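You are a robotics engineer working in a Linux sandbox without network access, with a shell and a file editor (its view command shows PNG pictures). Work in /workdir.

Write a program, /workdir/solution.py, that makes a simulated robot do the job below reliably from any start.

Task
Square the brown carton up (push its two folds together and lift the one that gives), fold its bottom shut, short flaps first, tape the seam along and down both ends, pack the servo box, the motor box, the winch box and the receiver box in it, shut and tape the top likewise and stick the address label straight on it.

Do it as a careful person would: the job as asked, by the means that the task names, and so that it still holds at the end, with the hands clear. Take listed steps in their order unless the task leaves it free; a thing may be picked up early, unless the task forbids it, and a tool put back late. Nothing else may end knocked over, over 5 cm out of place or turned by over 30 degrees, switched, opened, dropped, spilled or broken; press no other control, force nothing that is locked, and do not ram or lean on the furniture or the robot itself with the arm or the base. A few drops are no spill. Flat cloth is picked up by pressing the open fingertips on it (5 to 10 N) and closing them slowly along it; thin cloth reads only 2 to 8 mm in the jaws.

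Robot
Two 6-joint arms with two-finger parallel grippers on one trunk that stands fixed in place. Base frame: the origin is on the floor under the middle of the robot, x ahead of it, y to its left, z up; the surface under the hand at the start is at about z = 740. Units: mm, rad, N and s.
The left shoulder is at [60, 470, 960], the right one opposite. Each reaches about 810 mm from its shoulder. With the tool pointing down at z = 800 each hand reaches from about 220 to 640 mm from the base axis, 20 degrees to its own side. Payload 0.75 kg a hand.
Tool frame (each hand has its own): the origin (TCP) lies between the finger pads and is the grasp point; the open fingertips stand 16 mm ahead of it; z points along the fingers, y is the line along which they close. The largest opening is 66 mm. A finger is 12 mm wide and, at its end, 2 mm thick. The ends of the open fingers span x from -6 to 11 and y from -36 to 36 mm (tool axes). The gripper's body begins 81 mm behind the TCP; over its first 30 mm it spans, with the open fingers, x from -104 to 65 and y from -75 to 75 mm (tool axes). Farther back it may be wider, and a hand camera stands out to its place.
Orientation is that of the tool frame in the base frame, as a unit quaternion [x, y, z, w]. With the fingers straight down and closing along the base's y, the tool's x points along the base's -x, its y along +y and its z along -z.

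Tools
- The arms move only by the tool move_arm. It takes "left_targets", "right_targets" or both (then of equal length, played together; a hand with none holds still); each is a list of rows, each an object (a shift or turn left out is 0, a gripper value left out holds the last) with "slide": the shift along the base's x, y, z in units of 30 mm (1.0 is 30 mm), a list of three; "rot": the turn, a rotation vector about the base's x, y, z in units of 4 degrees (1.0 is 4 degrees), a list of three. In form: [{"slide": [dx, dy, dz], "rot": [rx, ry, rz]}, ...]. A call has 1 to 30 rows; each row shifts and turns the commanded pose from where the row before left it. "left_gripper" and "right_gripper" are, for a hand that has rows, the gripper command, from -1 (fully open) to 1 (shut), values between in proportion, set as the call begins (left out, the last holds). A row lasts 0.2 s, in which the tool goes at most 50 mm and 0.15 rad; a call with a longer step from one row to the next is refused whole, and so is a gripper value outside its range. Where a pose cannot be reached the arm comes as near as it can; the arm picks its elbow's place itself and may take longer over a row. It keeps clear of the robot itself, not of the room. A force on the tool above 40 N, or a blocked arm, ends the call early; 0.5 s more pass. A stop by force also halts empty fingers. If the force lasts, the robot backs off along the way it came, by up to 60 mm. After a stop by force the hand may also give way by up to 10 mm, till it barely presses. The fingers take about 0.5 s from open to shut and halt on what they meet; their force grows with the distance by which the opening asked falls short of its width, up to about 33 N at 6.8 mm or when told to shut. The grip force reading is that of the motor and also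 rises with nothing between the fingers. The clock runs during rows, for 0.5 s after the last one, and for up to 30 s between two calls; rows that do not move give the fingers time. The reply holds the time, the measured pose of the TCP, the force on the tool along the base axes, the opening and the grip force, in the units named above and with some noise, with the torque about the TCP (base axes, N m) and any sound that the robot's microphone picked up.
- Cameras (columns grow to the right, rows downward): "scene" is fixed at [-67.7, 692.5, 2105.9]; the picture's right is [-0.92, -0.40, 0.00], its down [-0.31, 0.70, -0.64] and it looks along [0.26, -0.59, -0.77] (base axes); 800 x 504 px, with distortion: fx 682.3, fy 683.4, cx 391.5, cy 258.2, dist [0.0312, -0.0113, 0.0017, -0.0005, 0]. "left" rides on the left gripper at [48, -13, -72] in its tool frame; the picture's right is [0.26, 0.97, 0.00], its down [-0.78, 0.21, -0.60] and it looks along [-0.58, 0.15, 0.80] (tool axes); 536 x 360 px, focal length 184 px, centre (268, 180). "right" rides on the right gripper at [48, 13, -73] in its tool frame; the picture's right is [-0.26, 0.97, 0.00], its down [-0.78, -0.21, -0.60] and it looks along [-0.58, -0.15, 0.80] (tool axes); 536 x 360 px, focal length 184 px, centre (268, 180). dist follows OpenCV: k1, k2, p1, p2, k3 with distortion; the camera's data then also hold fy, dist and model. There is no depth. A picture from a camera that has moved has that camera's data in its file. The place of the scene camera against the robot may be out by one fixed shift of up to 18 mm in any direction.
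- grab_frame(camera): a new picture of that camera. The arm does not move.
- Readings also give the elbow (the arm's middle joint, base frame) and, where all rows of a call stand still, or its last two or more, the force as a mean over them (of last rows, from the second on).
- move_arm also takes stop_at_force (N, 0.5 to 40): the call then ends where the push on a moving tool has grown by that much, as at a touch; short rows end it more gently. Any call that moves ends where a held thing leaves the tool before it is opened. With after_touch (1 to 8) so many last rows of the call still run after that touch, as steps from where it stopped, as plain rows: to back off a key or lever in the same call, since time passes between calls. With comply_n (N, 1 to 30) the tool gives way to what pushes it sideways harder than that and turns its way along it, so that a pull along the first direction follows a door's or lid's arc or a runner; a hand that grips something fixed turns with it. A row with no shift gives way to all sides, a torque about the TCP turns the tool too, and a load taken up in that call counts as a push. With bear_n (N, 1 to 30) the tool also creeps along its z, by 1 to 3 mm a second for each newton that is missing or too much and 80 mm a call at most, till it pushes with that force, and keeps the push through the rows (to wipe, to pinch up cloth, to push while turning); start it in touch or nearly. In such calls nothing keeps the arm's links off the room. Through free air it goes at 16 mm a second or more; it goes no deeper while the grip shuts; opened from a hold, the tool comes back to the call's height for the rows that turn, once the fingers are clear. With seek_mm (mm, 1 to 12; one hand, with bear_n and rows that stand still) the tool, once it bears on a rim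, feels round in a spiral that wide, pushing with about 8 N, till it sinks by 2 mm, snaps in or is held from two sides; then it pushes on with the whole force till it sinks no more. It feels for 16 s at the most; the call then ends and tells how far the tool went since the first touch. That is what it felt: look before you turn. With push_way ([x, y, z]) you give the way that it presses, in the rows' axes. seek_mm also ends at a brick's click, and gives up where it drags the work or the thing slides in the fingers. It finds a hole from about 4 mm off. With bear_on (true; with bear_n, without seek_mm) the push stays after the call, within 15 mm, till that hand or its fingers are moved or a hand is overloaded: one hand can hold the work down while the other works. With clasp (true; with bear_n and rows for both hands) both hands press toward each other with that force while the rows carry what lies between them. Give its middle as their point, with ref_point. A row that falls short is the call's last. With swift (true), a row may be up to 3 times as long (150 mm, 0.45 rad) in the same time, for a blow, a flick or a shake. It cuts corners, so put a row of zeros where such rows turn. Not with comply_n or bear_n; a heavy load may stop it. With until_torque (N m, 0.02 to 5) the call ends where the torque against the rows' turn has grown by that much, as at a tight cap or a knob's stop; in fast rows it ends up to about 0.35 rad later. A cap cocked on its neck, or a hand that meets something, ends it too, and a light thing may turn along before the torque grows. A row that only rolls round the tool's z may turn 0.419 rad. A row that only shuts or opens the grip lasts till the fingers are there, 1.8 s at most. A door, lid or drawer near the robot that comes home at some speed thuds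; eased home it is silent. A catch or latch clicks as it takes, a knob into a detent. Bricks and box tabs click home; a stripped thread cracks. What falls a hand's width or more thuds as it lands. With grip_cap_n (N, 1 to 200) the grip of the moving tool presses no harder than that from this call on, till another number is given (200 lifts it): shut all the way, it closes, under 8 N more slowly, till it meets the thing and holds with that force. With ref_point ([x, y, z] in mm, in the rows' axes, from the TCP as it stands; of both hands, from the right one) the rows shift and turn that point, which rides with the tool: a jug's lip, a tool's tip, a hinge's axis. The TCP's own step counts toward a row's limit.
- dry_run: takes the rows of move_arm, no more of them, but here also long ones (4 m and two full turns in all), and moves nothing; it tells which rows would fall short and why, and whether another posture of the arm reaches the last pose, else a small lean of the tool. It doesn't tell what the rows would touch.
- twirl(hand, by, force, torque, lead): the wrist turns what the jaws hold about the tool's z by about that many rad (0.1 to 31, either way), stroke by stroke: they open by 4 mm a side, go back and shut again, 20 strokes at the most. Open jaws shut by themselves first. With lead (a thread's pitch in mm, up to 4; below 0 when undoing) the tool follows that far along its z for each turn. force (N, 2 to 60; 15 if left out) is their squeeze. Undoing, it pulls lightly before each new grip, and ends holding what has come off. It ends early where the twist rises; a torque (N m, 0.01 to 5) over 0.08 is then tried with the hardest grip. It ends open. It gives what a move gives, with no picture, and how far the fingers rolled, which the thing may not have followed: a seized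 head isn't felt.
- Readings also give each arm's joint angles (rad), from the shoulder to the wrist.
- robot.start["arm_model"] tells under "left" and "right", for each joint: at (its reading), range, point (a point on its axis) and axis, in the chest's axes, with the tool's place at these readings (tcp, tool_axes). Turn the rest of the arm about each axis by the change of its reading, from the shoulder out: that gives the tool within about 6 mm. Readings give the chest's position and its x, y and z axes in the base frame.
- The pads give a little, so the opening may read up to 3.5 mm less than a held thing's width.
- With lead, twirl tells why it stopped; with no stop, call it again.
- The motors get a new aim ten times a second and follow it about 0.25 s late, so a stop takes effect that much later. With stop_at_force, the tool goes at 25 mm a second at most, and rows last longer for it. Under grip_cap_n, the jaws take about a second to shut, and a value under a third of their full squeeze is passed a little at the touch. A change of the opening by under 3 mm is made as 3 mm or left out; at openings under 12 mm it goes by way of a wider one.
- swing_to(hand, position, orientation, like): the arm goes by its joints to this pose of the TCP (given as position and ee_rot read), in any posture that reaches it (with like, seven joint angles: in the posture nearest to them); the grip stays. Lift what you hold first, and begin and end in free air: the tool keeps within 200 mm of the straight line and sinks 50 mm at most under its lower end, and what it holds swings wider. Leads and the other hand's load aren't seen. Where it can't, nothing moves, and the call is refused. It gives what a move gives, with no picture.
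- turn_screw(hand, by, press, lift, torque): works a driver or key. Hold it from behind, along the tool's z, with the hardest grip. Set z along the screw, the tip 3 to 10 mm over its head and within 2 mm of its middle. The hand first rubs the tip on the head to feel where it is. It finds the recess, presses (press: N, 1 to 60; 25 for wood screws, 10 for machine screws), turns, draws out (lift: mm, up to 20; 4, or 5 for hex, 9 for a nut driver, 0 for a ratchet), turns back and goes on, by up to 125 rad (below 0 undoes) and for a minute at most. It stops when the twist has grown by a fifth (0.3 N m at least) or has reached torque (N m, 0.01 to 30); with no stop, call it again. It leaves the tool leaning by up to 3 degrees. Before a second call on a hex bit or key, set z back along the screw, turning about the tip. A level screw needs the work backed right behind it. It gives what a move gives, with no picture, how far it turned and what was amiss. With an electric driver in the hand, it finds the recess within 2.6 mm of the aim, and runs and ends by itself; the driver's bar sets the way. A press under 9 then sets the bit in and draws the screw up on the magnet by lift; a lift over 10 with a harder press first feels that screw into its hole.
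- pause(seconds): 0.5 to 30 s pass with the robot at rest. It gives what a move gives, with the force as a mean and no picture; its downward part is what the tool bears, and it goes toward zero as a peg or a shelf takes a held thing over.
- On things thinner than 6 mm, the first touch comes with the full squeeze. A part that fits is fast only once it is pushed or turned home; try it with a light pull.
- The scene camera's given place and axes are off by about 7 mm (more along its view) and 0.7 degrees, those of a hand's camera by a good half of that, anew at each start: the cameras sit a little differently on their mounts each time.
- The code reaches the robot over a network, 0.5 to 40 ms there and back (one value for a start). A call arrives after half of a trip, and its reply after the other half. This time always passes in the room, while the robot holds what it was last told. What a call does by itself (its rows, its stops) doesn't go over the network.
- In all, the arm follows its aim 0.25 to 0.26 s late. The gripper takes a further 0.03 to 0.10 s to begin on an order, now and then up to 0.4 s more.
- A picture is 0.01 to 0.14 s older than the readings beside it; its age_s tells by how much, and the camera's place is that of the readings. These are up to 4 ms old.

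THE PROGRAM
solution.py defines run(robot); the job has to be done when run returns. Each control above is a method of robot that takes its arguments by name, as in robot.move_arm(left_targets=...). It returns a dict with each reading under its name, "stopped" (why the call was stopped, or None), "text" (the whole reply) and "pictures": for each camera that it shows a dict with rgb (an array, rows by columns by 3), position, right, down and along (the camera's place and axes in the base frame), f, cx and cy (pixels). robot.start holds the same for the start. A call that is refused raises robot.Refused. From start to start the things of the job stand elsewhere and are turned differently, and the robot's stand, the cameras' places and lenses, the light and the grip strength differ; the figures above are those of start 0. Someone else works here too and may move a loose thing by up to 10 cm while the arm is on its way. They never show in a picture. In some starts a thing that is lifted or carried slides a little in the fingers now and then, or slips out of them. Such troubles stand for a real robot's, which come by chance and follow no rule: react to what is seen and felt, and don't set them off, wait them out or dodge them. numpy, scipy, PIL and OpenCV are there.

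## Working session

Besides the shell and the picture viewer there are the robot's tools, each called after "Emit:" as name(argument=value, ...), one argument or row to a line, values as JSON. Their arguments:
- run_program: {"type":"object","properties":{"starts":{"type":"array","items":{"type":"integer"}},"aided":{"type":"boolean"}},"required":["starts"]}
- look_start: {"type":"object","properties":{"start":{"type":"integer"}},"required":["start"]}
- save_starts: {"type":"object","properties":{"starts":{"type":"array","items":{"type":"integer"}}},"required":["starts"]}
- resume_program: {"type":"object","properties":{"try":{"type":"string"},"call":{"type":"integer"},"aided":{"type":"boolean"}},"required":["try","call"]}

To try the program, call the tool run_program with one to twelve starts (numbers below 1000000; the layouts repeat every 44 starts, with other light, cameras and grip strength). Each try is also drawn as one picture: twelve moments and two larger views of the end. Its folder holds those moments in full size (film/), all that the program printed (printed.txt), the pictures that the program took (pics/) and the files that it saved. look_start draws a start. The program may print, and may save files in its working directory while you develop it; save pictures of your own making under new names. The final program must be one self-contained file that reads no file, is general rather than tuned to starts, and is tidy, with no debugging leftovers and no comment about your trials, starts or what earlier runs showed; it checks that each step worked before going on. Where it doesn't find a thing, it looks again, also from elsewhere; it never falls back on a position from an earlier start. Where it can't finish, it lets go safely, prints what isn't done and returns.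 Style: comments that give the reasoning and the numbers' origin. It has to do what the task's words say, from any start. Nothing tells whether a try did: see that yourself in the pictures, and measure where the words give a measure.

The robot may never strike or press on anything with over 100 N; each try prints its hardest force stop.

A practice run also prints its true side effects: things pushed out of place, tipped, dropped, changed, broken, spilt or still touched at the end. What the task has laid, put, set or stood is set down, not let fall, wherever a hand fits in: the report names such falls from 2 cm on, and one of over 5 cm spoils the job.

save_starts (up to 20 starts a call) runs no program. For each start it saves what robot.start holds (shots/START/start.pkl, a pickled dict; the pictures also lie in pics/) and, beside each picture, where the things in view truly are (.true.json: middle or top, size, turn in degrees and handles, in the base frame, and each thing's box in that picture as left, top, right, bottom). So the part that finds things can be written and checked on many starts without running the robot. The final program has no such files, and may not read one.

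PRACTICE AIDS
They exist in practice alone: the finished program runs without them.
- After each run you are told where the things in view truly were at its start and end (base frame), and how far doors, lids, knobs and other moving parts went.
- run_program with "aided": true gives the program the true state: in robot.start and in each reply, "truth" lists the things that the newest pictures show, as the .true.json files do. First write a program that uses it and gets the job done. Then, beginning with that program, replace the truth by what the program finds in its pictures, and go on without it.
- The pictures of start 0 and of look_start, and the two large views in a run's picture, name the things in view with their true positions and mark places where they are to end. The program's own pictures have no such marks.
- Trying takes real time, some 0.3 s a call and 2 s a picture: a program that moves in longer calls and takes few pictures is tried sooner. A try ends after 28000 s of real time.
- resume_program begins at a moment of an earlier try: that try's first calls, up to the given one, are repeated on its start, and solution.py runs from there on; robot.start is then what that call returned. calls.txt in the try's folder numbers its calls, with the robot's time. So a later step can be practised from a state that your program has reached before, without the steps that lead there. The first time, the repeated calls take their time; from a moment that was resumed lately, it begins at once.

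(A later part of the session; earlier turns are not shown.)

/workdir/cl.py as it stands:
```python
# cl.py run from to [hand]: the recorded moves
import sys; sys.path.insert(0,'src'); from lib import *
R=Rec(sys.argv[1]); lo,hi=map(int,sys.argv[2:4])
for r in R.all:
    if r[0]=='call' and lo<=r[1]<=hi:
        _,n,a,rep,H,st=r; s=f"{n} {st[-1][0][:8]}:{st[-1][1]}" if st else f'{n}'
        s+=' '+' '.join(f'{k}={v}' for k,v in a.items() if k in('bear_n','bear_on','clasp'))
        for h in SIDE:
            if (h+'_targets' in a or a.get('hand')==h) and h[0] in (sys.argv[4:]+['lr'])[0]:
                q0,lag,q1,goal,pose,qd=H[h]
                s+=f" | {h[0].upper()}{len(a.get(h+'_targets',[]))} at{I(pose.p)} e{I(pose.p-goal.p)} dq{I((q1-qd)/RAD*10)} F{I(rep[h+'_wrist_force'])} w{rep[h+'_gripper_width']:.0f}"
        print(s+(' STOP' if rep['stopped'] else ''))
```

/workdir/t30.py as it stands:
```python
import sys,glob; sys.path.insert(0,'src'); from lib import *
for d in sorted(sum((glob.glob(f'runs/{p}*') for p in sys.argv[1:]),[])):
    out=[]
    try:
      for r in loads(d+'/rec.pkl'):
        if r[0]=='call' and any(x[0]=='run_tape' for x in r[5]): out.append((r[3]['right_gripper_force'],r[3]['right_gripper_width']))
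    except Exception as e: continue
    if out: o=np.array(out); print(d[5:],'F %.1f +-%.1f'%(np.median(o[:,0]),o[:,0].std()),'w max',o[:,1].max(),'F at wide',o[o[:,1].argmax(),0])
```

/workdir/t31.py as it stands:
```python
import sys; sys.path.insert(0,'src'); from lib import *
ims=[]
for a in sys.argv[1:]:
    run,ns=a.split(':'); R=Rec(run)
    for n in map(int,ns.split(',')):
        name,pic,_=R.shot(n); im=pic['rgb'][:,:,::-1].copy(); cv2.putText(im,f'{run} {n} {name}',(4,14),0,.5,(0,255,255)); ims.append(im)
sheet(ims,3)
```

```bash
cd /workdir; cat lg.py; for s in 8 9 12; do python lg.py 112/$s | cut -c1-330; done
```

```text
# lg.py run [from [to]] [-a]: the log without the uneventful lines
import sys,re,glob
a=[x for x in sys.argv[1:] if x!='-a']; every='-a' in sys.argv
lo,hi=(list(map(int,a[1:]))+[0,10**6][len(a)-1:])[:2]
for f in sorted(glob.glob('/workdir/runs/'+(a[0].replace('/','_start') if '/' in a[0] else a[0]+'_*')+'/log.txt')):
    out=[]; n=0; last=None; print('#####',f.split('/')[-2])
    for l in open(f):
        l=l.rstrip(); m=re.match(r'[ =>!]*(\d+)',l); n=int(m[1]) if m else n
        if not lo<=n<=hi or not l: continue
        if l.startswith('gauge'):
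            e=[abs(int(v)) for x in re.findall(r'err\[(.*?)\]',l) for v in x.split(',')]; out.append(l[:16]+' maxerr %d'%max(e or [0])); continue
        if re.match(r' +\d+ (track|hunt)',l):
            e=re.search(r'err\[(.*?)\] y(\S+)(?: W(\S+))?(.*)',l)
            big=e and (max(abs(int(v)) for v in e[1].split(','))>4 or abs(float(e[2]))>2 or abs(float(e[3] or 0))>3 or 'TILT' in e[4] or re.search(r'[fb][tb]=',e[4]))
            key=(l.split()[2],re.sub(r'\d+s$','',l.split('|')[-1]))
            if not every and (not(big or '!' in l or ' hunt ' in l) or key==last): continue
            last=key; l=' '+re.sub(r' +',' ',l.replace('track ','').replace('carton ','').replace('-0 ','0 ').replace('TILT','T')).strip()
        elif re.match(r'\d+ t\d+ ',l):
            l=re.sub(r' t\d+ ',' ',l).strip()
            if out and re.match(r'\d+ [a-z_]+',out[-1]) and len(out[-1])<150: out[-1]+='; '+l; continue
        elif l.startswith('=='): l=' '.join(l.split()[:4])
        elif 'heard' in l:
            l=l.strip().replace('heard: ','').replace(', ','').replace('rip','r')
            if out and out[-1].startswith('>>') and 'stopped' not in out[-1]: out[-1]+=' '+l[2:]; continue
        elif 'stopped' in l: l=re.sub(r'; the comm.*?( L\[|$)',r'\1',l.strip())
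        out.append(l[:170])
    print('\n'.join(out))
##### 112_start8
== 0 stage 0
gauge [1,0,0] bo maxerr 4
== 38 stage 1
40 crack_carton 21 0; 68 open_carton
 98 slr 216/93%/2.0 l[446,-254,825] y-3 W77 | err[0,-8,-2] y3 W1
98 tip_up bottom [425,-175]
== 112 stage 2
115 shift_carton [425,-155]; 128 square_up [425,-155]; 128 draw_square [425,-155]; 147 crease_short; 162 fold_shorts; 178 fold_first_long; 192 fold_second_long
207 hold_seam; 220 take_gun
     right room 0 (12, 20, 180) slack 137 q5 -0.6
235 run_tape
>>247 r 248 rr 255 r 256 r 257 r 258 r 268 rr 269 r 281 r 282 r 283 r 284 snap
296 put_gun_back
 298 gun sr 160/78%/2.6 [291,-53,1181] y-34 held[56,-15,-5][0,6,3] | err[0,-2,0] y-5
     right room 0 (76, 72, -75) slack 107 q5 -1.7
     right room 0 (62, 71, -74) slack 152 q5 -1.5
318 check_tape
== 329 stage 3
332 slide_shut [455,-157]; 347 lay_down [470,-157]; 382 tip_up top [430,-305]
== 398 stage 4
 400 servo sr 33/82%/4.2! [375,161,765] y4 | err[-1,-3,0] y1
403 pack_box servo box; 426 pack_box servo box
     right room 6 (-14, 22, -180) slack 200 q5 1.0
== 454 stage 5
457 pack_box motor box; 479 pack_box motor box
     right room 3 (167, 24, 0) slack 111 q5 1.7
== 506 stage 6
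 508 winch sr 23/74%/4.7! [470,168,767] y4 | err[-1,0,0] y1
 508 hunt winch sr no
 511 winch srr 32/72%/3.7! [470,168,767] y4 | err[-1,0,0] y1
 511 hunt winch srr no
513 pack_box winch box; 535 pack_box winch box
     right room 2 (-13, 24, 0) slack 187 q5 1.0
== 561 stage 7
563 pack_box receiver box; 587 pack_box receiver box
     right room 1 (166, 32, 0) slack 82 q5 2.0
== 616 stage 8
619 shift_carton [425,-155]; 632 fold_shorts
 645 slr 184/75%/1.7! t[421,-156,794] y51 W89 lt79 rt86 | err[-1,0,2] y1 W0
647 fold_first_long
 660 slr 292/64%/1.7! t[415,-156,794] y50 W89 ft63 lt79 rt86 | err[-2,-1,2] y0 W0 lt=89
 660 hunt slr no
663 fold_second_long
 667 slr 295/69%/1.8! t[414,-157,794] y50 W88 ft64 lt80 rt87 | err[-2,-2,2] y0 W-1 lt=89
 676 slr 405/74%/1.3! t[432,-142,794] y54 W89 ft37 lt80 bt93 rt87 | err[0,-1,2] y0 W0 lt=90
 676 hunt slr no
679 hold_seam; 693 take_gun
     right room 0 (14, 20, 180) slack 132 q5 -0.6
710 run_tape
>>722 r 724 rsnapr 725 rr 726 r 732 r 733 r 734 r 745 r 746 rr 758 snap 760 r 761 r 764 r
>>764 stopped in row 9 (right hand): the arm was blocked L[-1,0,2] R[0,0,2]
!!764 run_tape: Trouble('the right hand was stopped or lost its hold') line [634, 590]
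Once more, as the right hand was stopped or lost its hold.
>>765 r
765 put_gun_back
 767 gun sr 189/72%/2.5! [278,-29,1058] y-37 held[54,-15,-5][0,5,3] | err[-1,-1,0] y-0
     right room 0 (76, 72, -75) slack 109 q5 -1.7
>>768 snap
     right room 0 (62, 71, -74) slack 151 q5 -1.5
 792 s 125/95%/3.2 t[432,-146,794] y54 W89 ft90 lt82 bt55 rt88 | err[-1,-3,2] y0 W0 lt=90 bt=90
 795 sr 211/82%/1.9 t[433,-146,794] y54 W89 ft89 lt82 bt56 rt88 | err[0,-3,2] y0 W0 lt=90 bt=90
795 check_tape; 811 hold_seam; 822 take_gun
     right room 0 (13, 20, 180) slack 135 q5 -0.6
842 run_tape
>>852 r 854 rsnapr 855 rr 861 r 862 r 863 r 864 r 872 r 873 rr 887 r 888 r 891 r
>>891 stopped in row 10 (right hand): the arm was blocked L[-1,0,1] R[0,2,2]
!!891 run_tape: Trouble('the right hand was stopped or lost its hold') line [634, 590]
Once more, as the right hand was stopped or lost its hold.
>>892 r
892 put_gun_back
 894 gun sr 195/74%/2.5! [279,-34,1058] y-36 held[55,-15,-5][0,5,3] | err[-1,-1,0] y-0
     right room 0 (76, 72, -75) slack 109 q5 -1.7
>>895 snap
     right room 0 (77, 71, -75) slack 105 q5 -1.7
920 check_tape; 937 hold_seam; 948 take_gun
     right room 0 (13, 20, 180) slack 137 q5 -0.6
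969 run_tape
>>985 r 987 rsnapr 988 rr 994 r 995 r 996 r 997 r 1005 r 1006 rr 1018 snap 1020 r 1021 r 1023 r 1024 r
>>1025 stopped in row 1 (right hand): the arm was blocked L[-1,1,1] R[2,3,-2]
!!1025 run_tape: Trouble('the right hand was stopped or lost its hold') line [634, 590]
Once more, as the right hand was stopped or lost its hold.
>>1026 r
1026 put_gun_back
     right room 0 (76, 72, -77) slack 109 q5 -1.7
>>1029 snap
     right room 0 (63, 71, -75) slack 149 q5 -1.5
1054 check_tape; 1071 hold_seam; 1081 take_gun
     right room 0 (13, 20, 180) slack 134 q5 -0.6
1100 run_tape
>>1110 r 1112 rsnapr 1113 rr 1119 r 1120 r 1121 rr 1122 r 1133 r 1134 rr 1144 r 1145 r 1146 r 1147 snaprsnap
1161 put_gun_back
 1163 gun sr 164/72%/2.7! [307,-66,1101] y-37 held[56,-15,-6][0,6,3] | err[-1,-3,0] y-5
     right room 0 (62, 73, -75) slack 155 q5 -1.5
     right room 0 (76, 72, -75) slack 107 q5 -1.7
1185 check_tape
== 1196 stage 9
1202 take_label; 1215 stick_label
 1222 loose rs 130/95%/2.1 [443,-112,950] y-35 held[-8,0,5] | err[-36,22,36] y0
1238 press_on
The label lies 0 mm from the middle of its flap and 1 degrees from straight.
DONE 32 min cpu 110
##### 112_start9
== 0 stage 0
 40 gun sr 148/37%/2.7! [497,-540,769] y11 | err[32,13,0] y1
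 40 hunt gun sr found [466,-546,769] y10 | err[1,7,0] y0
 40 gun sr 145/97%/1.8 [465,-546,769] y10 | err[0,7,0] y0
gauge [4,3,0] bo maxerr 4
== 40 stage 1
42 crack_carton 21 0; 68 open_carton
 98 hunt receiver slr found [454,87,761] y-4 | err[-2,1,0] y-1
98 tip_up bottom [398,-180]
== 114 stage 2
117 shift_carton [398,-160]; 132 square_up [398,-160]; 132 draw_square [398,-160]; 153 crease_short; 166 fold_shorts; 180 fold_first_long; 193 fold_second_long
208 hold_seam; 221 take_gun
     right room 0 (29, 13, -161) slack 217 q5 -0.7
236 run_tape
>>249 r 250 r 256 r 262 r 263 r 264 r 274 rr 275 r 286 r 287 r 288 r 289 snap
301 put_gun_back
 304 gun slr 123/80%/3.3 [258,-56,1174] y-27 held[66,-9,-10][0,9,9] | err[0,-9,1] y-15
     right room 0 (64, 73, -80) slack 225 q5 -1.6
 311 gun slr 107/72%/3.3! [472,-589,975] y-41 held[64,-10,-10][0,10,8] | err[1,1,0] y1
     right room 0 (66, 73, -79) slack 220 q5 -1.6
322 check_tape
== 333 stage 3
336 slide_shut [433,-162]; 351 lay_down [448,-162]; 392 tip_up top [398,-310]
== 408 stage 4
 410 servo sr 38/71%/3.6! [345,158,765] y1 | err[-2,-2,0] y1
 410 hunt servo sr no
413 pack_box servo box; 436 pack_box servo box
 465 servo slr 44/100%/2.6 [450,-316,768] y-97 | err[-1,0,5] y1
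== 465 stage 5
468 pack_box motor box
     right room 5 (173, 32, 0) slack 122 q5 1.8
== 495 stage 6
497 pack_box winch box; 521 pack_box winch box
     right room 5 (-7, 32, 0) slack 234 q5 0.9
== 547 stage 7
549 pack_box receiver box
     left room -1 (87, 18, 0) slack 13 q5 1.7
 573 receiver s 0/0%/12.0! [336,43,760] y0 | err[-2,1,-1] y1
 573 hunt receiver s no
 575 receiver sr 19/100%/3.8! [337,41,760] y-1 | err[-1,-1,-1] y0
578 pack_box receiver box
     right room 5 (173, 32, 0) slack 108 q5 1.9
== 604 stage 8
607 shift_carton [398,-160]; 628 fold_shorts; 647 fold_first_long; 667 fold_second_long
 683 slr 208/24%/3.1! t[389,-167,794] y50 W89 ft34 lt91 bt90 rt101 | err[-40,-42,2] y-11 W0 bt=4 rt=85
 683 hunt slr found t[427,-125,794] y62 W88 ft38 lt91 bt5 rt101 | err[-2,-1,2] y1 W-1 rt=85
Once more, as a flap has not stayed down.
 690 s 2/50%/10.5! t[427,-125,794] y62 W88 ft37 lt90 bt5 rt101 | err[-3,-1,2] y0 W-1 rt=85
 690 hunt s no
692 slide_shut [398,-160]; 709 fold_first_long; 726 fold_second_long
 741 slr 306/73%/1.5! t[407,-154,794] y53 W90 ft40 lt89 bt92 rt102 | err[0,-2,2] y1 W1 rt=90
 741 hunt slr no
 744 slrl 421/73%/1.4! t[406,-153,794] y53 W89 ft39 lt89 bt92 rt102 | err[-1,-1,2] y1 W0 rt=90
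 744 hunt slrl no
746 hold_seam; 761 take_gun
     right room 0 (30, 13, -161) slack 206 q5 -0.7
774 run_tape
     right room 0 (48, 95, 40) slack 124 q5 -1.2
>>784 r 785 r 786 rsnapr 787 r 793 r 794 r 795 r 796 r 805 rr 806 r 819 r 823 snapr 824 rr
>>826 stopped in row 1 (right hand): the arm was blocked L[-3,4,2] R[0,2,0]
!!826 run_tape: Trouble('the right hand was stopped or lost its hold') line [634, 590]
Once more, as the right hand was stopped or lost its hold.
>>827 r
827 put_gun_back
     right room 0 (61, 71, -80) slack 235 q5 -1.5
>>830 snap
     right room 0 (64, 72, -78) slack 227 q5 -1.6
 853 s 14/100%/8.8! t[407,-157,794] y53 W89 ft94 lt89 bt93 rt102 | err[-2,-3,2] y0 W-1 rt=90
856 check_tape; 872 hold_seam
 882 slr 203/74%/1.6! t[412,-167,794] y54 W89 ft90 lt90 bt90 rt90 | err[-1,-2,2] y0 W-0
 882 hunt slr found t[412,-167,794] y54 W89 ft90 lt90 bt90 rt90 | err[-1,-2,2] y0 W0
884 take_gun
     right room 0 (30, 13, -161) slack 208 q5 -0.7
 904 gun slr 164/74%/2.6! [482,-572,973] y-36 held[48,-18,-6][0,7,1] | err[1,0,-1] y-0
904 run_tape
     right room -6 (49, 96, 40) slack 114 q5 -1.2
  !!904 run_tape: Trouble('the right hand has no room for its next step') line [597]
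Once more, as the right hand has no room for its next step.
905 put_gun_back
     right room 0 (62, 73, -72) slack 232 q5 -1.6
 915 gun slr 164/75%/2.6! [461,-578,974] y-41 held[48,-17,-6][0,8,1] | err[1,0,-2] y-1
     right room 0 (63, 73, -73) slack 230 q5 -1.6
933 hold_seam
 943 slr 116/72%/2.1! t[415,-179,794] y54 W88 ft90 lt90 bt90 rt90 | err[-3,-3,2] y0 W-1
 943 hunt slr no
946 take_gun
     right room 0 (30, 13, -161) slack 220 q5 -0.7
 966 gun slr 165/73%/2.6! [462,-576,973] y-37 held[48,-17,-7][0,9,1] | err[1,1,-2] y-0
966 run_tape
     right room -8 (48, 97, 39) slack 113 q5 -1.2
  !!966 run_tape: Trouble('the right hand has no room for its next step') line [597]
Once more, as the right hand has no room for its next step.
967 put_gun_back
 970 gun slr 193/74%/2.7! [462,-578,1107] y-37 held[48,-17,-8][0,8,1] | err[1,0,-3] y0
     right room 0 (63, 73, -72) slack 229 q5 -1.6
     right room 0 (64, 73, -72) slack 227 q5 -1.6
994 slide_shut [398,-160]; 1010 hold_seam; 1025 take_gun
     right room 0 (30, 13, -161) slack 220 q5 -0.7
 1040 gun slr 169/75%/2.5! [463,-575,970] y-36 held[49,-17,-5][0,7,1] | err[0,1,-2] y-1
1040 run_tape
 1046 slr 155/72%/2.2! t[403,-170,794] y52 W89 ft90 lt90 bt90 rt90 | err[-2,-2,2] y1 W0
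>>1050 r 1051 r 1052 rsnapr 1053 r 1060 r 1061 r 1062 r 1063 r 1078 r 1079 rr 1092 snap 1098 r 1100 rr
>>1102 stopped in row 1 (right hand): the arm was blocked L[-4,3,2] R[0,2,-2]
!!1102 run_tape: Trouble('the right hand was stopped or lost its hold') line [634, 590]
Once more, as the right hand was stopped or lost its hold.
>>1103 r
1103 put_gun_back
     right room 0 (62, 71, -80) slack 233 q5 -1.5
>>1106 snap
     right room 0 (64, 72, -78) slack 225 q5 -1.6
1129 check_tape; 1146 hold_seam; 1158 take_gun
     right room 0 (30, 13, -161) slack 206 q5 -0.7
1176 run_tape
     right room 3 (47, 96, 39) slack 127 q5 -1.2
 1181 slr 152/70%/2.2! t[407,-181,794] y52 W89 ft90 lt90 bt90 rt90 | err[-2,-2,2] y1 W-0
>>1186 r 1187 r 1188 rsnapr 1189 rr 1195 r 1196 r 1197 r 1198 r 1209 rr 1210 r 1225 r 1226 r 1227 r 1228 snaprsnap
1239 put_gun_back
 1241 gun sr 117/87%/3.0 [276,-73,1096] y-35 held[65,-9,-8][0,7,9] | err[0,-6,1] y-8
     right room 0 (63, 72, -81) slack 230 q5 -1.6
     right room 0 (65, 72, -79) slack 224 q5 -1.6
1259 check_tape
== 1270 stage 9
1275 take_label; 1288 stick_label
 1292 slr 156/75%/1.6! t[409,-182,794] y52 W90 ft90 lt90 bt90 rt90 | err[0,-3,2] y0 W-0
 1295 loose rs 93/94%/2.3 [412,-132,950] y-36 held[-8,0,6] | err[-36,23,36] y1
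1310 press_on
The label lies 3 mm from the middle of its flap and 0 degrees from straight.
DONE 34 min cpu 125
##### 112_start12
== 0 stage 0
gauge [0,2,0] bo maxerr 2
== 38 stage 1
40 crack_carton 21 0; 67 open_carton
 97 slr 406/89%/1.6 l[414,-239,825] y4 W76 | err[-2,-14,-1] y2 W0
97 tip_up bottom [386,-178]
== 112 stage 2
115 shift_carton [386,-160]; 128 square_up [386,-160]; 128 draw_square [386,-160]; 147 crease_short; 161 fold_shorts; 180 fold_first_long; 194 fold_second_long
210 hold_seam; 223 take_gun
     right room 0 (25, 13, -161) slack 165 q5 -0.7
 238 gun sr 163/72%/3.4! [559,-538,960] y-32 held[55,-14,15][0,3,4] | err[-2,2,3] y1
238 run_tape
 244 gun slr 182/72%/2.4! [645,-336,933] y149 held[56,-16,16][1,6,2] | err[0,0,2] y3
>>260 r 262 r 263 r 264 r 276 r 277 rr
 283 gun slr 212/64%/2.6! [285,-83,1104] y-43 held[62,-18,12][1,8,0] | err[-2,-2,2] y-4
>>291 r 292 r 294 snap
304 put_gun_back
 306 gun sr 232/56%/2.4! [256,-62,1188] y-33 held[62,-18,12][1,8,0] | err[2,-4,9] y-2
     right room 0 (64, 73, -71) slack 174 q5 -1.5
 313 gun slr 136/62%/3.4! [566,-552,970] y-43 held[67,-15,8][1,11,3] | err[-2,2,0] y-0
     right room 0 (67, 72, -73) slack 165 q5 -1.5
326 check_tape; 343 hold_seam; 353 take_gun
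     right room 0 (17, 20, -168) slack 151 q5 -0.6
 367 gun slr 159/63%/2.7! [568,-544,971] y-36 held[48,-17,-5][0,8,1] | err[-2,3,1] y-0
367 run_tape
 372 gun slr 166/72%/2.3! [645,-343,935] y146 held[48,-17,-6][1,9,1] | err[1,0,2] y2
>>380 r 381 r 387 r 388 r 389 r 390 r 401 r 402 rr
 408 gun slr 177/63%/2.2! [287,-88,1103] y-32 held[51,-18,-5][0,8,-1] | err[-1,-1,2] y-1
>>415 r 416 r 417 r 418 snap
429 put_gun_back
 431 gun sr 230/57%/2.2! [257,-67,1189] y-35 held[51,-18,-5][0,8,-1] | err[2,-4,8] y-10
     right room 0 (78, 73, -71) slack 131 q5 -1.7
 440 gun slr 170/67%/2.6! [555,-544,974] y-28 held[53,-16,-8][1,10,2] | err[-2,3,1] y-1
     right room 0 (66, 73, -73) slack 170 q5 -1.5
453 check_tape
== 464 stage 3
467 slide_shut [421,-160]; 483 lay_down [436,-160]
>>511 stopped in row 1 (left hand): the force on the tool passed its limit at 40 N (the readings are  L[-3,2,-1] R[-1,-1,0]
 521 slr 292/73%/1.8! l[457,-171,827] y-6 W88 fb90 lb90 bb90 rb90 | err[3,4,-1] y1 W0 rt=13
 521 hunt slr found l[455,-174,827] y-7 W89 fb90 lb90 bb90 rb90 | err[2,2,-1] y0 W1 rt=13
521 tip_up top [386,-308]
== 537 stage 4
538 pack_box servo box; 563 pack_box servo box
     right room 4 (-6, 24, 0) slack 241 q5 0.9
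== 589 stage 5
591 pack_box motor box; 615 pack_box motor box
 622 motor slr 107/16%/3.8! [323,-52,760] y1 | err[-10,74,0] y-0
 625 hunt motor slr found [333,-126,760] y1 | err[0,-1,0] y-0
     right room 1 (175, 22, -180) slack 147 q5 1.7
== 652 stage 6
654 pack_box winch box; 680 pack_box winch box
     right room 3 (-7, 24, 0) slack 224 q5 1.0
== 710 stage 7
712 pack_box receiver box; 740 pack_box receiver box
     right room 3 (173, 32, 0) slack 119 q5 1.9
== 765 stage 8
768 shift_carton [386,-160]
 785 slr 293/95%/1.6 t[389,-163,794] y-130 W88 ft-5 rt13 | err[-2,15,2] y-2 W0 T[ 1. 0.1 -0.1]
785 fold_shorts; 801 fold_first_long; 814 fold_second_long
 829 slr 253/21%/2.8! t[382,-157,794] y-129 W89 ft90 lt87 bt36 rt81 | err[-40,-40,2] y-9 W1 ft=4 rt=88
 829 hunt slr found t[420,-117,794] y-119 W88 lt87 bt76 rt81 | err[-2,1,2] y1 W0 bt=39 rt=88
Once more, as a flap has not stayed down.
 836 s 150/84%/3.3 t[417,-113,794] y-119 W88 lt86 bt38 rt82 | err[-5,4,2] y0 W-0
 838 hunt board sr found [386,120,744] y2
838 slide_shut [386,-150]; 855 fold_first_long; 869 fold_second_long
 884 slr 322/74%/1.4! t[398,-143,794] y-125 W89 ft79 lt85 bt39 rt82 | err[0,-1,2] y1 W1
 884 hunt slr no
887 hold_seam; 900 take_gun
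     right room 0 (26, 13, -161) slack 158 q5 -0.7
 916 gun sr 133/64%/2.7! [553,-554,974] y-34 held[47,-18,-5][0,6,1] | err[-2,3,1] y0
916 run_tape
     right room 2 (51, 94, 40) slack 122 q5 -1.2
 922 gun slr 182/61%/2.5! [649,-321,856] y146 held[48,-17,-6][0,7,1] | err[0,0,2] y3
>>929 r 931 rsnapr 932 rr 938 r 939 r 940 r 941 r 948 rr 949 r
 954 gun slr 190/63%/2.3! [299,-62,1020] y-25 held[49,-19,-2][0,3,-2] | err[0,2,4] y3
>>959 r 960 r 961 r 962 snaprsnap
974 put_gun_back
 976 gun sr 208/57%/3.0! [265,-47,1107] y-33 held[49,-19,-2][0,3,-2] | err[4,-3,10] y-8
     right room 0 (73, 71, -72) slack 145 q5 -1.6
 982 gun slr 168/73%/2.6! [553,-549,973] y-28 held[53,-16,-5][1,5,2] | err[-2,3,2] y-1
     right room 0 (76, 71, -74) slack 136 q5 -1.7
 995 slr 326/74%/1.7! t[401,-141,794] y-125 W89 ft89 lt85 bt56 rt84 | err[1,1,2] y1 W1 bt=90
 995 hunt slr no
998 check_tape
== 1008 stage 9
1014 take_label; 1030 stick_label
 1038 loose rs 117/92%/2.3 [399,-93,947] y-35 held[-8,0,7] | err[-36,23,38] y-0
1054 press_on
The label lies 2 mm from the middle of its flap and 1 degrees from straight.
DONE 26 min cpu 110
```

```bash
cd /workdir; python lg.py 112/10 0 560| cut -c1-250; grep -c DONE /tmp/fuzz.txt; grep "FAILED\|!!\|MOCK" /tmp/fuzz.txt | sed 's/!![0-9]* //; s/at [0-9]*$//; s/\[.*//' | sort | uniq -c | sort -rn | head -30
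```

```text
##### 112_start10
== 0 stage 0
gauge [7,0,0] bo maxerr 2
== 38 stage 1
40 crack_carton 21 0
>>67 stopped in row 19 (right hand): the force on the tool passed its limit at 40 N (the readings ar L[-1,4,3] R[1,0,4]
72 crack_carton 23 -3; 94 open_carton
 123 slr 343/91%/1.5 l[366,-281,823] y-3 W72 | err[-3,-6,-2] y-2 W0
123 tip_up bottom [352,-228]
 137 hunt receiver slr found [395,16,761] y-3 | err[0,1,0] y-0
== 137 stage 2
140 shift_carton [352,-205]; 155 square_up [352,-205]; 155 draw_square [352,-205]; 175 crease_short; 189 fold_shorts; 202 fold_first_long; 219 fold_second_long
233 hold_seam; 247 take_gun
     right room 0 (26, 12, 180) slack 239 q5 -0.7
264 run_tape
 269 gun slr 147/74%/2.5! [605,-385,936] y143 held[47,-18,-9][-1,10,0] | err[2,-2,2] y1
>>276 rrr 285 snap
 304 slr 139/86%/1.9 b[356,-199,876] y54 W89 fb87 lb88 bb90 rb86 | err[0,-1,-1] y1 W-1 fb=53
 304 gun slr 157/72%/2.5! [255,-117,1101] y-20 held[50,-18,-5][0,5,0] | err[0,-1,3] y-1
>>311 r 312 r 313 r 319 snap
327 put_gun_back
 329 gun sr 138/75%/2.6! [219,-100,1180] y-32 held[53,-11,-5][-1,4,7] | err[2,-1,3] y-2
     right room 0 (59, 73, -80) slack 231 q5 -1.7
 337 gun slr 112/85%/2.9 [406,-645,980] y-47 held[50,-14,-13][0,12,3] | err[-2,1,0] y-3
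     right room 0 (68, 74, -74) slack 238 q5 -1.7
 349 sl 172/95%/3.0 b[373,-212,876] y59 W91 fb86 lb88 bb53 rb86 | err[-1,1,-1] y1 W-1 fb=53
349 check_tape
 352 l 116/94%/1.9 b[373,-213,876] y59 W91 fb90 lb90 bb90 rb90 | err[-1,1,-1] y1 W-1 fb=53 bb=53
 354 l 123/86%/1.7 b[373,-212,876] y58 W91 fb90 lb90 bb90 rb90 | err[-1,1,-1] y0 W-1 fb=53 bb=53
 357 r 94/84%/2.1 b[373,-214,876] y59 W91 fb90 lb90 bb90 rb90 | err[-2,0,-1] y0 W-1 fb=53 bb=53
 359 r 139/86%/1.8 b[374,-214,876] y58 W91 fb90 lb90 bb90 rb90 | err[0,-1,-1] y0 W0 fb=53 bb=53
 361 l 75/87%/1.9 b[374,-213,876] y58 W91 fb90 lb90 bb90 rb90 | err[-1,0,-1] y-1 W0 fb=53 bb=53
 363 r 132/90%/2.0 b[373,-214,876] y58 W92 fb90 lb90 bb90 rb90 | err[-1,-1,-1] y0 W0 fb=53 bb=53
366 slide_shut [352,-205]; 380 fold_first_long; 394 fold_second_long; 408 hold_seam; 421 take_gun
     right room 0 (30, 12, 180) slack 233 q5 -0.7
 438 gun slr 145/70%/2.9! [418,-604,973] y-39 held[49,-17,-11][0,11,1] | err[-1,1,0] y-1
438 run_tape
 444 gun slr 150/75%/2.5! [605,-388,936] y143 held[49,-17,-10][-1,11,1] | err[1,-1,2] y1
>>452 r 460 snap
 477 slr 144/81%/1.9 b[355,-204,876] y54 W88 fb90 lb88 bb90 rb86 | err[0,0,-1] y1 W-1 fb=53
 477 gun slr 156/72%/2.4! [253,-121,1103] y-19 held[52,-17,-5][0,5,0] | err[0,0,3] y-1
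>>482 r 483 r 484 r 490 snap
499 put_gun_back
 501 gun sr 138/75%/2.7! [217,-105,1179] y-30 held[55,-11,-4][-1,4,7] | err[2,-1,4] y-2
     right room 0 (59, 72, -80) slack 231 q5 -1.7
     right room 0 (69, 75, -74) slack 255 q5 -1.7
 522 sl 174/92%/3.1 b[368,-216,876] y59 W91 fb90 lb88 bb52 rb86 | err[-1,1,-1] y1 W-1 fb=53
522 check_tape
 525 l 115/93%/2.0 b[369,-216,876] y60 W91 fb90 lb90 bb90 rb90 | err[0,1,-1] y1 W-1 fb=53 bb=53
 527 l 124/88%/1.7 b[369,-215,876] y58 W91 fb90 lb90 bb90 rb90 | err[0,1,-1] y0 W-1 fb=53 bb=53
 530 r 98/87%/2.1 b[368,-217,876] y59 W91 fb90 lb90 bb90 rb90 | err[-1,-1,-1] y0 W-1 fb=53 bb=53
 532 r 137/88%/1.7 b[368,-217,876] y58 W92 fb90 lb90 bb90 rb90 | err[-1,0,-1] y0 W0 fb=53 bb=53
 534 l 74/85%/1.8 b[369,-216,876] y58 W92 fb90 lb90 bb90 rb90 | err[0,1,-1] y0 W0 fb=53 bb=53
 536 r 114/88%/2.0 b[369,-218,876] y59 W92 fb90 lb90 bb90 rb90 | err[-1,-1,-1] y0 W0 fb=53 bb=53
539 fold_first_long; 553 fold_second_long
38
     46   MOCK: arms 10 apart 
     44   MOCK: arms 9 apart 
     17   MOCK: out of reach right 
     14   MOCK: arms 7 apart 
     13   crack_carton: Trouble('the left arm has no posture for its next step') line 
     12   MOCK: out of reach left 
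      9   stick_label: Trouble('the left arm has no posture for its next step') line 
      5   crack_carton: Trouble('the left hand has no room for its next step') line 
      4   MOCK: arms 11 apart 
      2   draw_square: Trouble('the right arm has no posture for its next step') line 
      1 120 FAILED stick the label on one of its steps fails again and again
      1 106 FAILED open the carton one of its steps fails again and again
      1   take_label: Trouble('the left arm has no posture for its next step') line 
```

```bash
cd /workdir; python cl.py 112/10 264 326 r | cut -c1-150; python t30.py 112/8 112/9 112/10 112/12 2>&1 | tail -5
```

```text
265 run_tape:597  | R20 at[618,-393,984] e[1,1,0] dq[0,-4,-2,-11,12,-11] F[-13,0,0] w22
266 run_tape:597  | R1 at[619,-394,984] e[2,-1,0] dq[0,0,-2,0,6,0] F[4,0,1] w22
270 free:590  | R5 at[601,-381,975] e[0,-1,-14] dq[-1,17,1,3,-5,6] F[13,-1,-12] w22
271 free:590  | R1 at[601,-380,990] e[-1,0,1] dq[0,-1,1,1,-3,1] F[2,-1,-12] w22
272 free:590  | R5 at[581,-365,989] e[0,0,0] dq[1,0,2,3,-2,-4] F[13,-1,-11] w22
273 roll:566  | R5 at[576,-368,993] e[3,-9,3] dq[-8,-4,0,5,4,-32] F[16,-5,-13] w22
274 roll:566  | R3 at[571,-364,993] e[3,-10,3] dq[-8,-2,2,10,1,-30] F[17,-6,-11] w23
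275 roll:566  | R11 at[569,-361,1021] e[2,-6,1] dq[-6,0,-1,1,1,-34] F[2,-4,-13] w23
276 roll:566  | R11 at[572,-361,1053] e[3,-7,1] dq[-7,0,-4,-2,4,-26] F[5,-5,-13] w23
277 free:590  | R3 at[575,-355,1069] e[-5,9,11] dq[9,-13,0,-3,-2,28] F[-11,3,-2] w23
278 free:590  | R1 at[580,-365,1059] e[0,-1,1] dq[-1,1,-1,0,-2,0] F[-9,1,-2] w23
279 free:590  | R12 at[559,-348,1102] e[1,0,-4] dq[-1,4,-2,-5,2,5] F[14,-1,-8] w23
280 free:590  | R1 at[556,-348,1105] e[-1,0,-1] dq[-1,-1,1,-4,2,-1] F[15,-1,-7] w23
281 free:590  | R27 at[455,-271,1140] e[0,1,2] dq[-2,2,-6,-10,-3,17] F[13,-1,-7] w22
282 free:590  | R1 at[455,-272,1138] e[-1,1,0] dq[1,-1,1,-1,1,-1] F[14,0,-7] w22
283 roll:566 bear_n=5.5 | R8 at[453,-274,1137] e[-2,-2,6] dq[-1,-2,5,16,-16,-17] F[0,1,5] w22
284 roll:566 bear_n=5.5 | R6 at[418,-256,1136] e[-2,-5,5] dq[-1,2,12,34,-32,-45] F[11,-1,6] w22
285 roll:566 bear_n=5.5 | R7 at[380,-230,1136] e[-3,-4,5] dq[2,2,13,34,-36,-47] F[11,1,7] w22
286 roll:566 bear_n=5.5 | R6 at[348,-207,1136] e[-3,-4,5] dq[5,4,13,39,-44,-50] F[9,2,8] w22
287 run_tape:611 
288 run_tape:611 
289 run_tape:611 
290 pin_down:645 
291 pin_down:648 
292 pin_down:648 
293 pin_down:648 
294 pin_down:648 
295 pin_down:649 bear_n=20 bear_on=True
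296 roll:566 bear_n=5.5 | R8 at[309,-178,1136] e[-1,-4,5] dq[1,9,11,19,-53,-31] F[10,4,8] w22
297 roll:566 bear_n=5.5 | R7 at[270,-147,1137] e[-1,-1,6] dq[4,13,5,2,-55,-13] F[-1,-7,7] w22
298 run_tape:619  | R3 at[272,-147,1138] e[2,0,-17] dq[3,24,17,5,-38,-9] F[2,0,-16] w22
299 free:590  | R14 at[222,-101,1151] e[-2,0,10] dq[0,-9,-6,-5,5,5] F[-2,-10,-7] w22
300 free:590  | R1 at[222,-98,1146] e[-2,2,4] dq[1,-1,-6,-4,4,2] F[2,0,3] w22
301 free:590  | R1 at[225,-100,1142] e[1,0,0] dq[-2,2,-1,-2,-2,2] F[0,1,1] w22
305 free:590  | R20 at[153,-50,1091] e[0,0,-7] dq[0,6,4,2,0,3] F[3,-10,-3] w22
306 free:590  | R1 at[153,-49,1094] e[0,1,-5] dq[2,6,-2,10,0,-9] F[1,-1,-12] w22
307 free:590  | R1 at[150,-48,1098] e[-2,2,-1] dq[1,4,-2,-5,1,-2] F[-4,12,-8] w22
308 free:590  | R1 at[153,-51,1099] e[1,0,0] dq[-1,-1,0,-1,1,0] F[-2,13,-5] w22
309 free:590  | R10 at[132,-38,1059] e[0,-2,3] dq[-1,-7,4,-5,2,5] F[2,-10,0] w22
310 free:590  | R1 at[132,-35,1057] e[-1,0,0] dq[0,0,0,-3,0,1] F[3,-10,-2] w22
311 roll:566  | R6 at[132,-37,1058] e[-7,3,1] dq[7,1,-4,-4,4,23] F[-7,13,-8] w22
312 roll:566  | R8 at[134,-43,1038] e[-7,2,3] dq[9,0,-2,-3,-4,15] F[-6,4,3] w23
313 roll:566  | R7 at[136,-43,1021] e[-7,2,4] dq[7,-4,-2,-6,4,14] F[-5,5,4] w23
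314 roll:566  | R14 at[159,-59,1041] e[-10,5,1] dq[12,5,-5,-5,-2,1] F[-9,16,-10] w23
315 roll:566  | R7 at[175,-71,1051] e[-8,4,1] dq[11,3,-4,-4,-1,1] F[-7,15,-11] w23
316 roll:566  | R7 at[189,-81,1059] e[-9,5,1] dq[12,1,-3,-4,2,6] F[-7,18,-8] w23
317 free:590  | R8 at[173,-66,1061] e[10,-9,2] dq[-10,-12,8,13,1,-21] F[2,-10,-1] w23
318 free:590  | R1 at[164,-58,1060] e[1,0,0] dq[0,2,-2,4,-2,-2] F[0,-11,-2] w23
319 free:590  | R16 at[153,-49,1132] e[-2,3,-3] dq[0,5,0,-4,4,7] F[-2,1,-13] w23
320 free:590  | R1 at[155,-52,1133] e[1,0,-3] dq[-1,1,0,6,3,-7] F[1,1,-11] w23
321 run_tape:635  | R8 at[200,-83,1231] e[0,2,1] dq[4,5,-5,3,-10,-5] F[-2,2,-11] w23
322 run_tape:635  | R1 at[200,-84,1234] e[1,1,4] dq[-1,1,-7,3,2,-4] F[-2,10,-2] w23
323 run_tape:635  | R1 at[199,-84,1228] e[0,0,-1] dq[-1,0,2,-6,2,8] F[2,12,1] w23
324 run_tape:636 
325 run_tape:636 
326 run_tape:636 
```

```bash
cd /workdir; cat cl.py; python t31.py 112/10:302,303,304,352,357,359
```

```text
# cl.py run from to [hand]: the recorded moves
import sys; sys.path.insert(0,'src'); from lib import *
R=Rec(sys.argv[1]); lo,hi=map(int,sys.argv[2:4])
for r in R.all:
    if r[0]=='call' and lo<=r[1]<=hi:
        _,n,a,rep,H,st=r; s=f"{n} {st[-1][0][:8]}:{st[-1][1]}" if st else f'{n}'
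        s+=' '+' '.join(f'{k}={v}' for k,v in a.items() if k in('bear_n','bear_on','clasp'))
        for h in SIDE:
            if (h+'_targets' in a or a.get('hand')==h) and h[0] in (sys.argv[4:]+['lr'])[0]:
                q0,lag,q1,goal,pose,qd=H[h]
                s+=f" | {h[0].upper()}{len(a.get(h+'_targets',[]))} at{I(pose.p)} e{I(pose.p-goal.p)} dq{I((q1-qd)/RAD*10)} F{I(rep[h+'_wrist_force'])} w{rep[h+'_gripper_width']:.0f}"
        print(s+(' STOP' if rep['stopped'] else ''))
```

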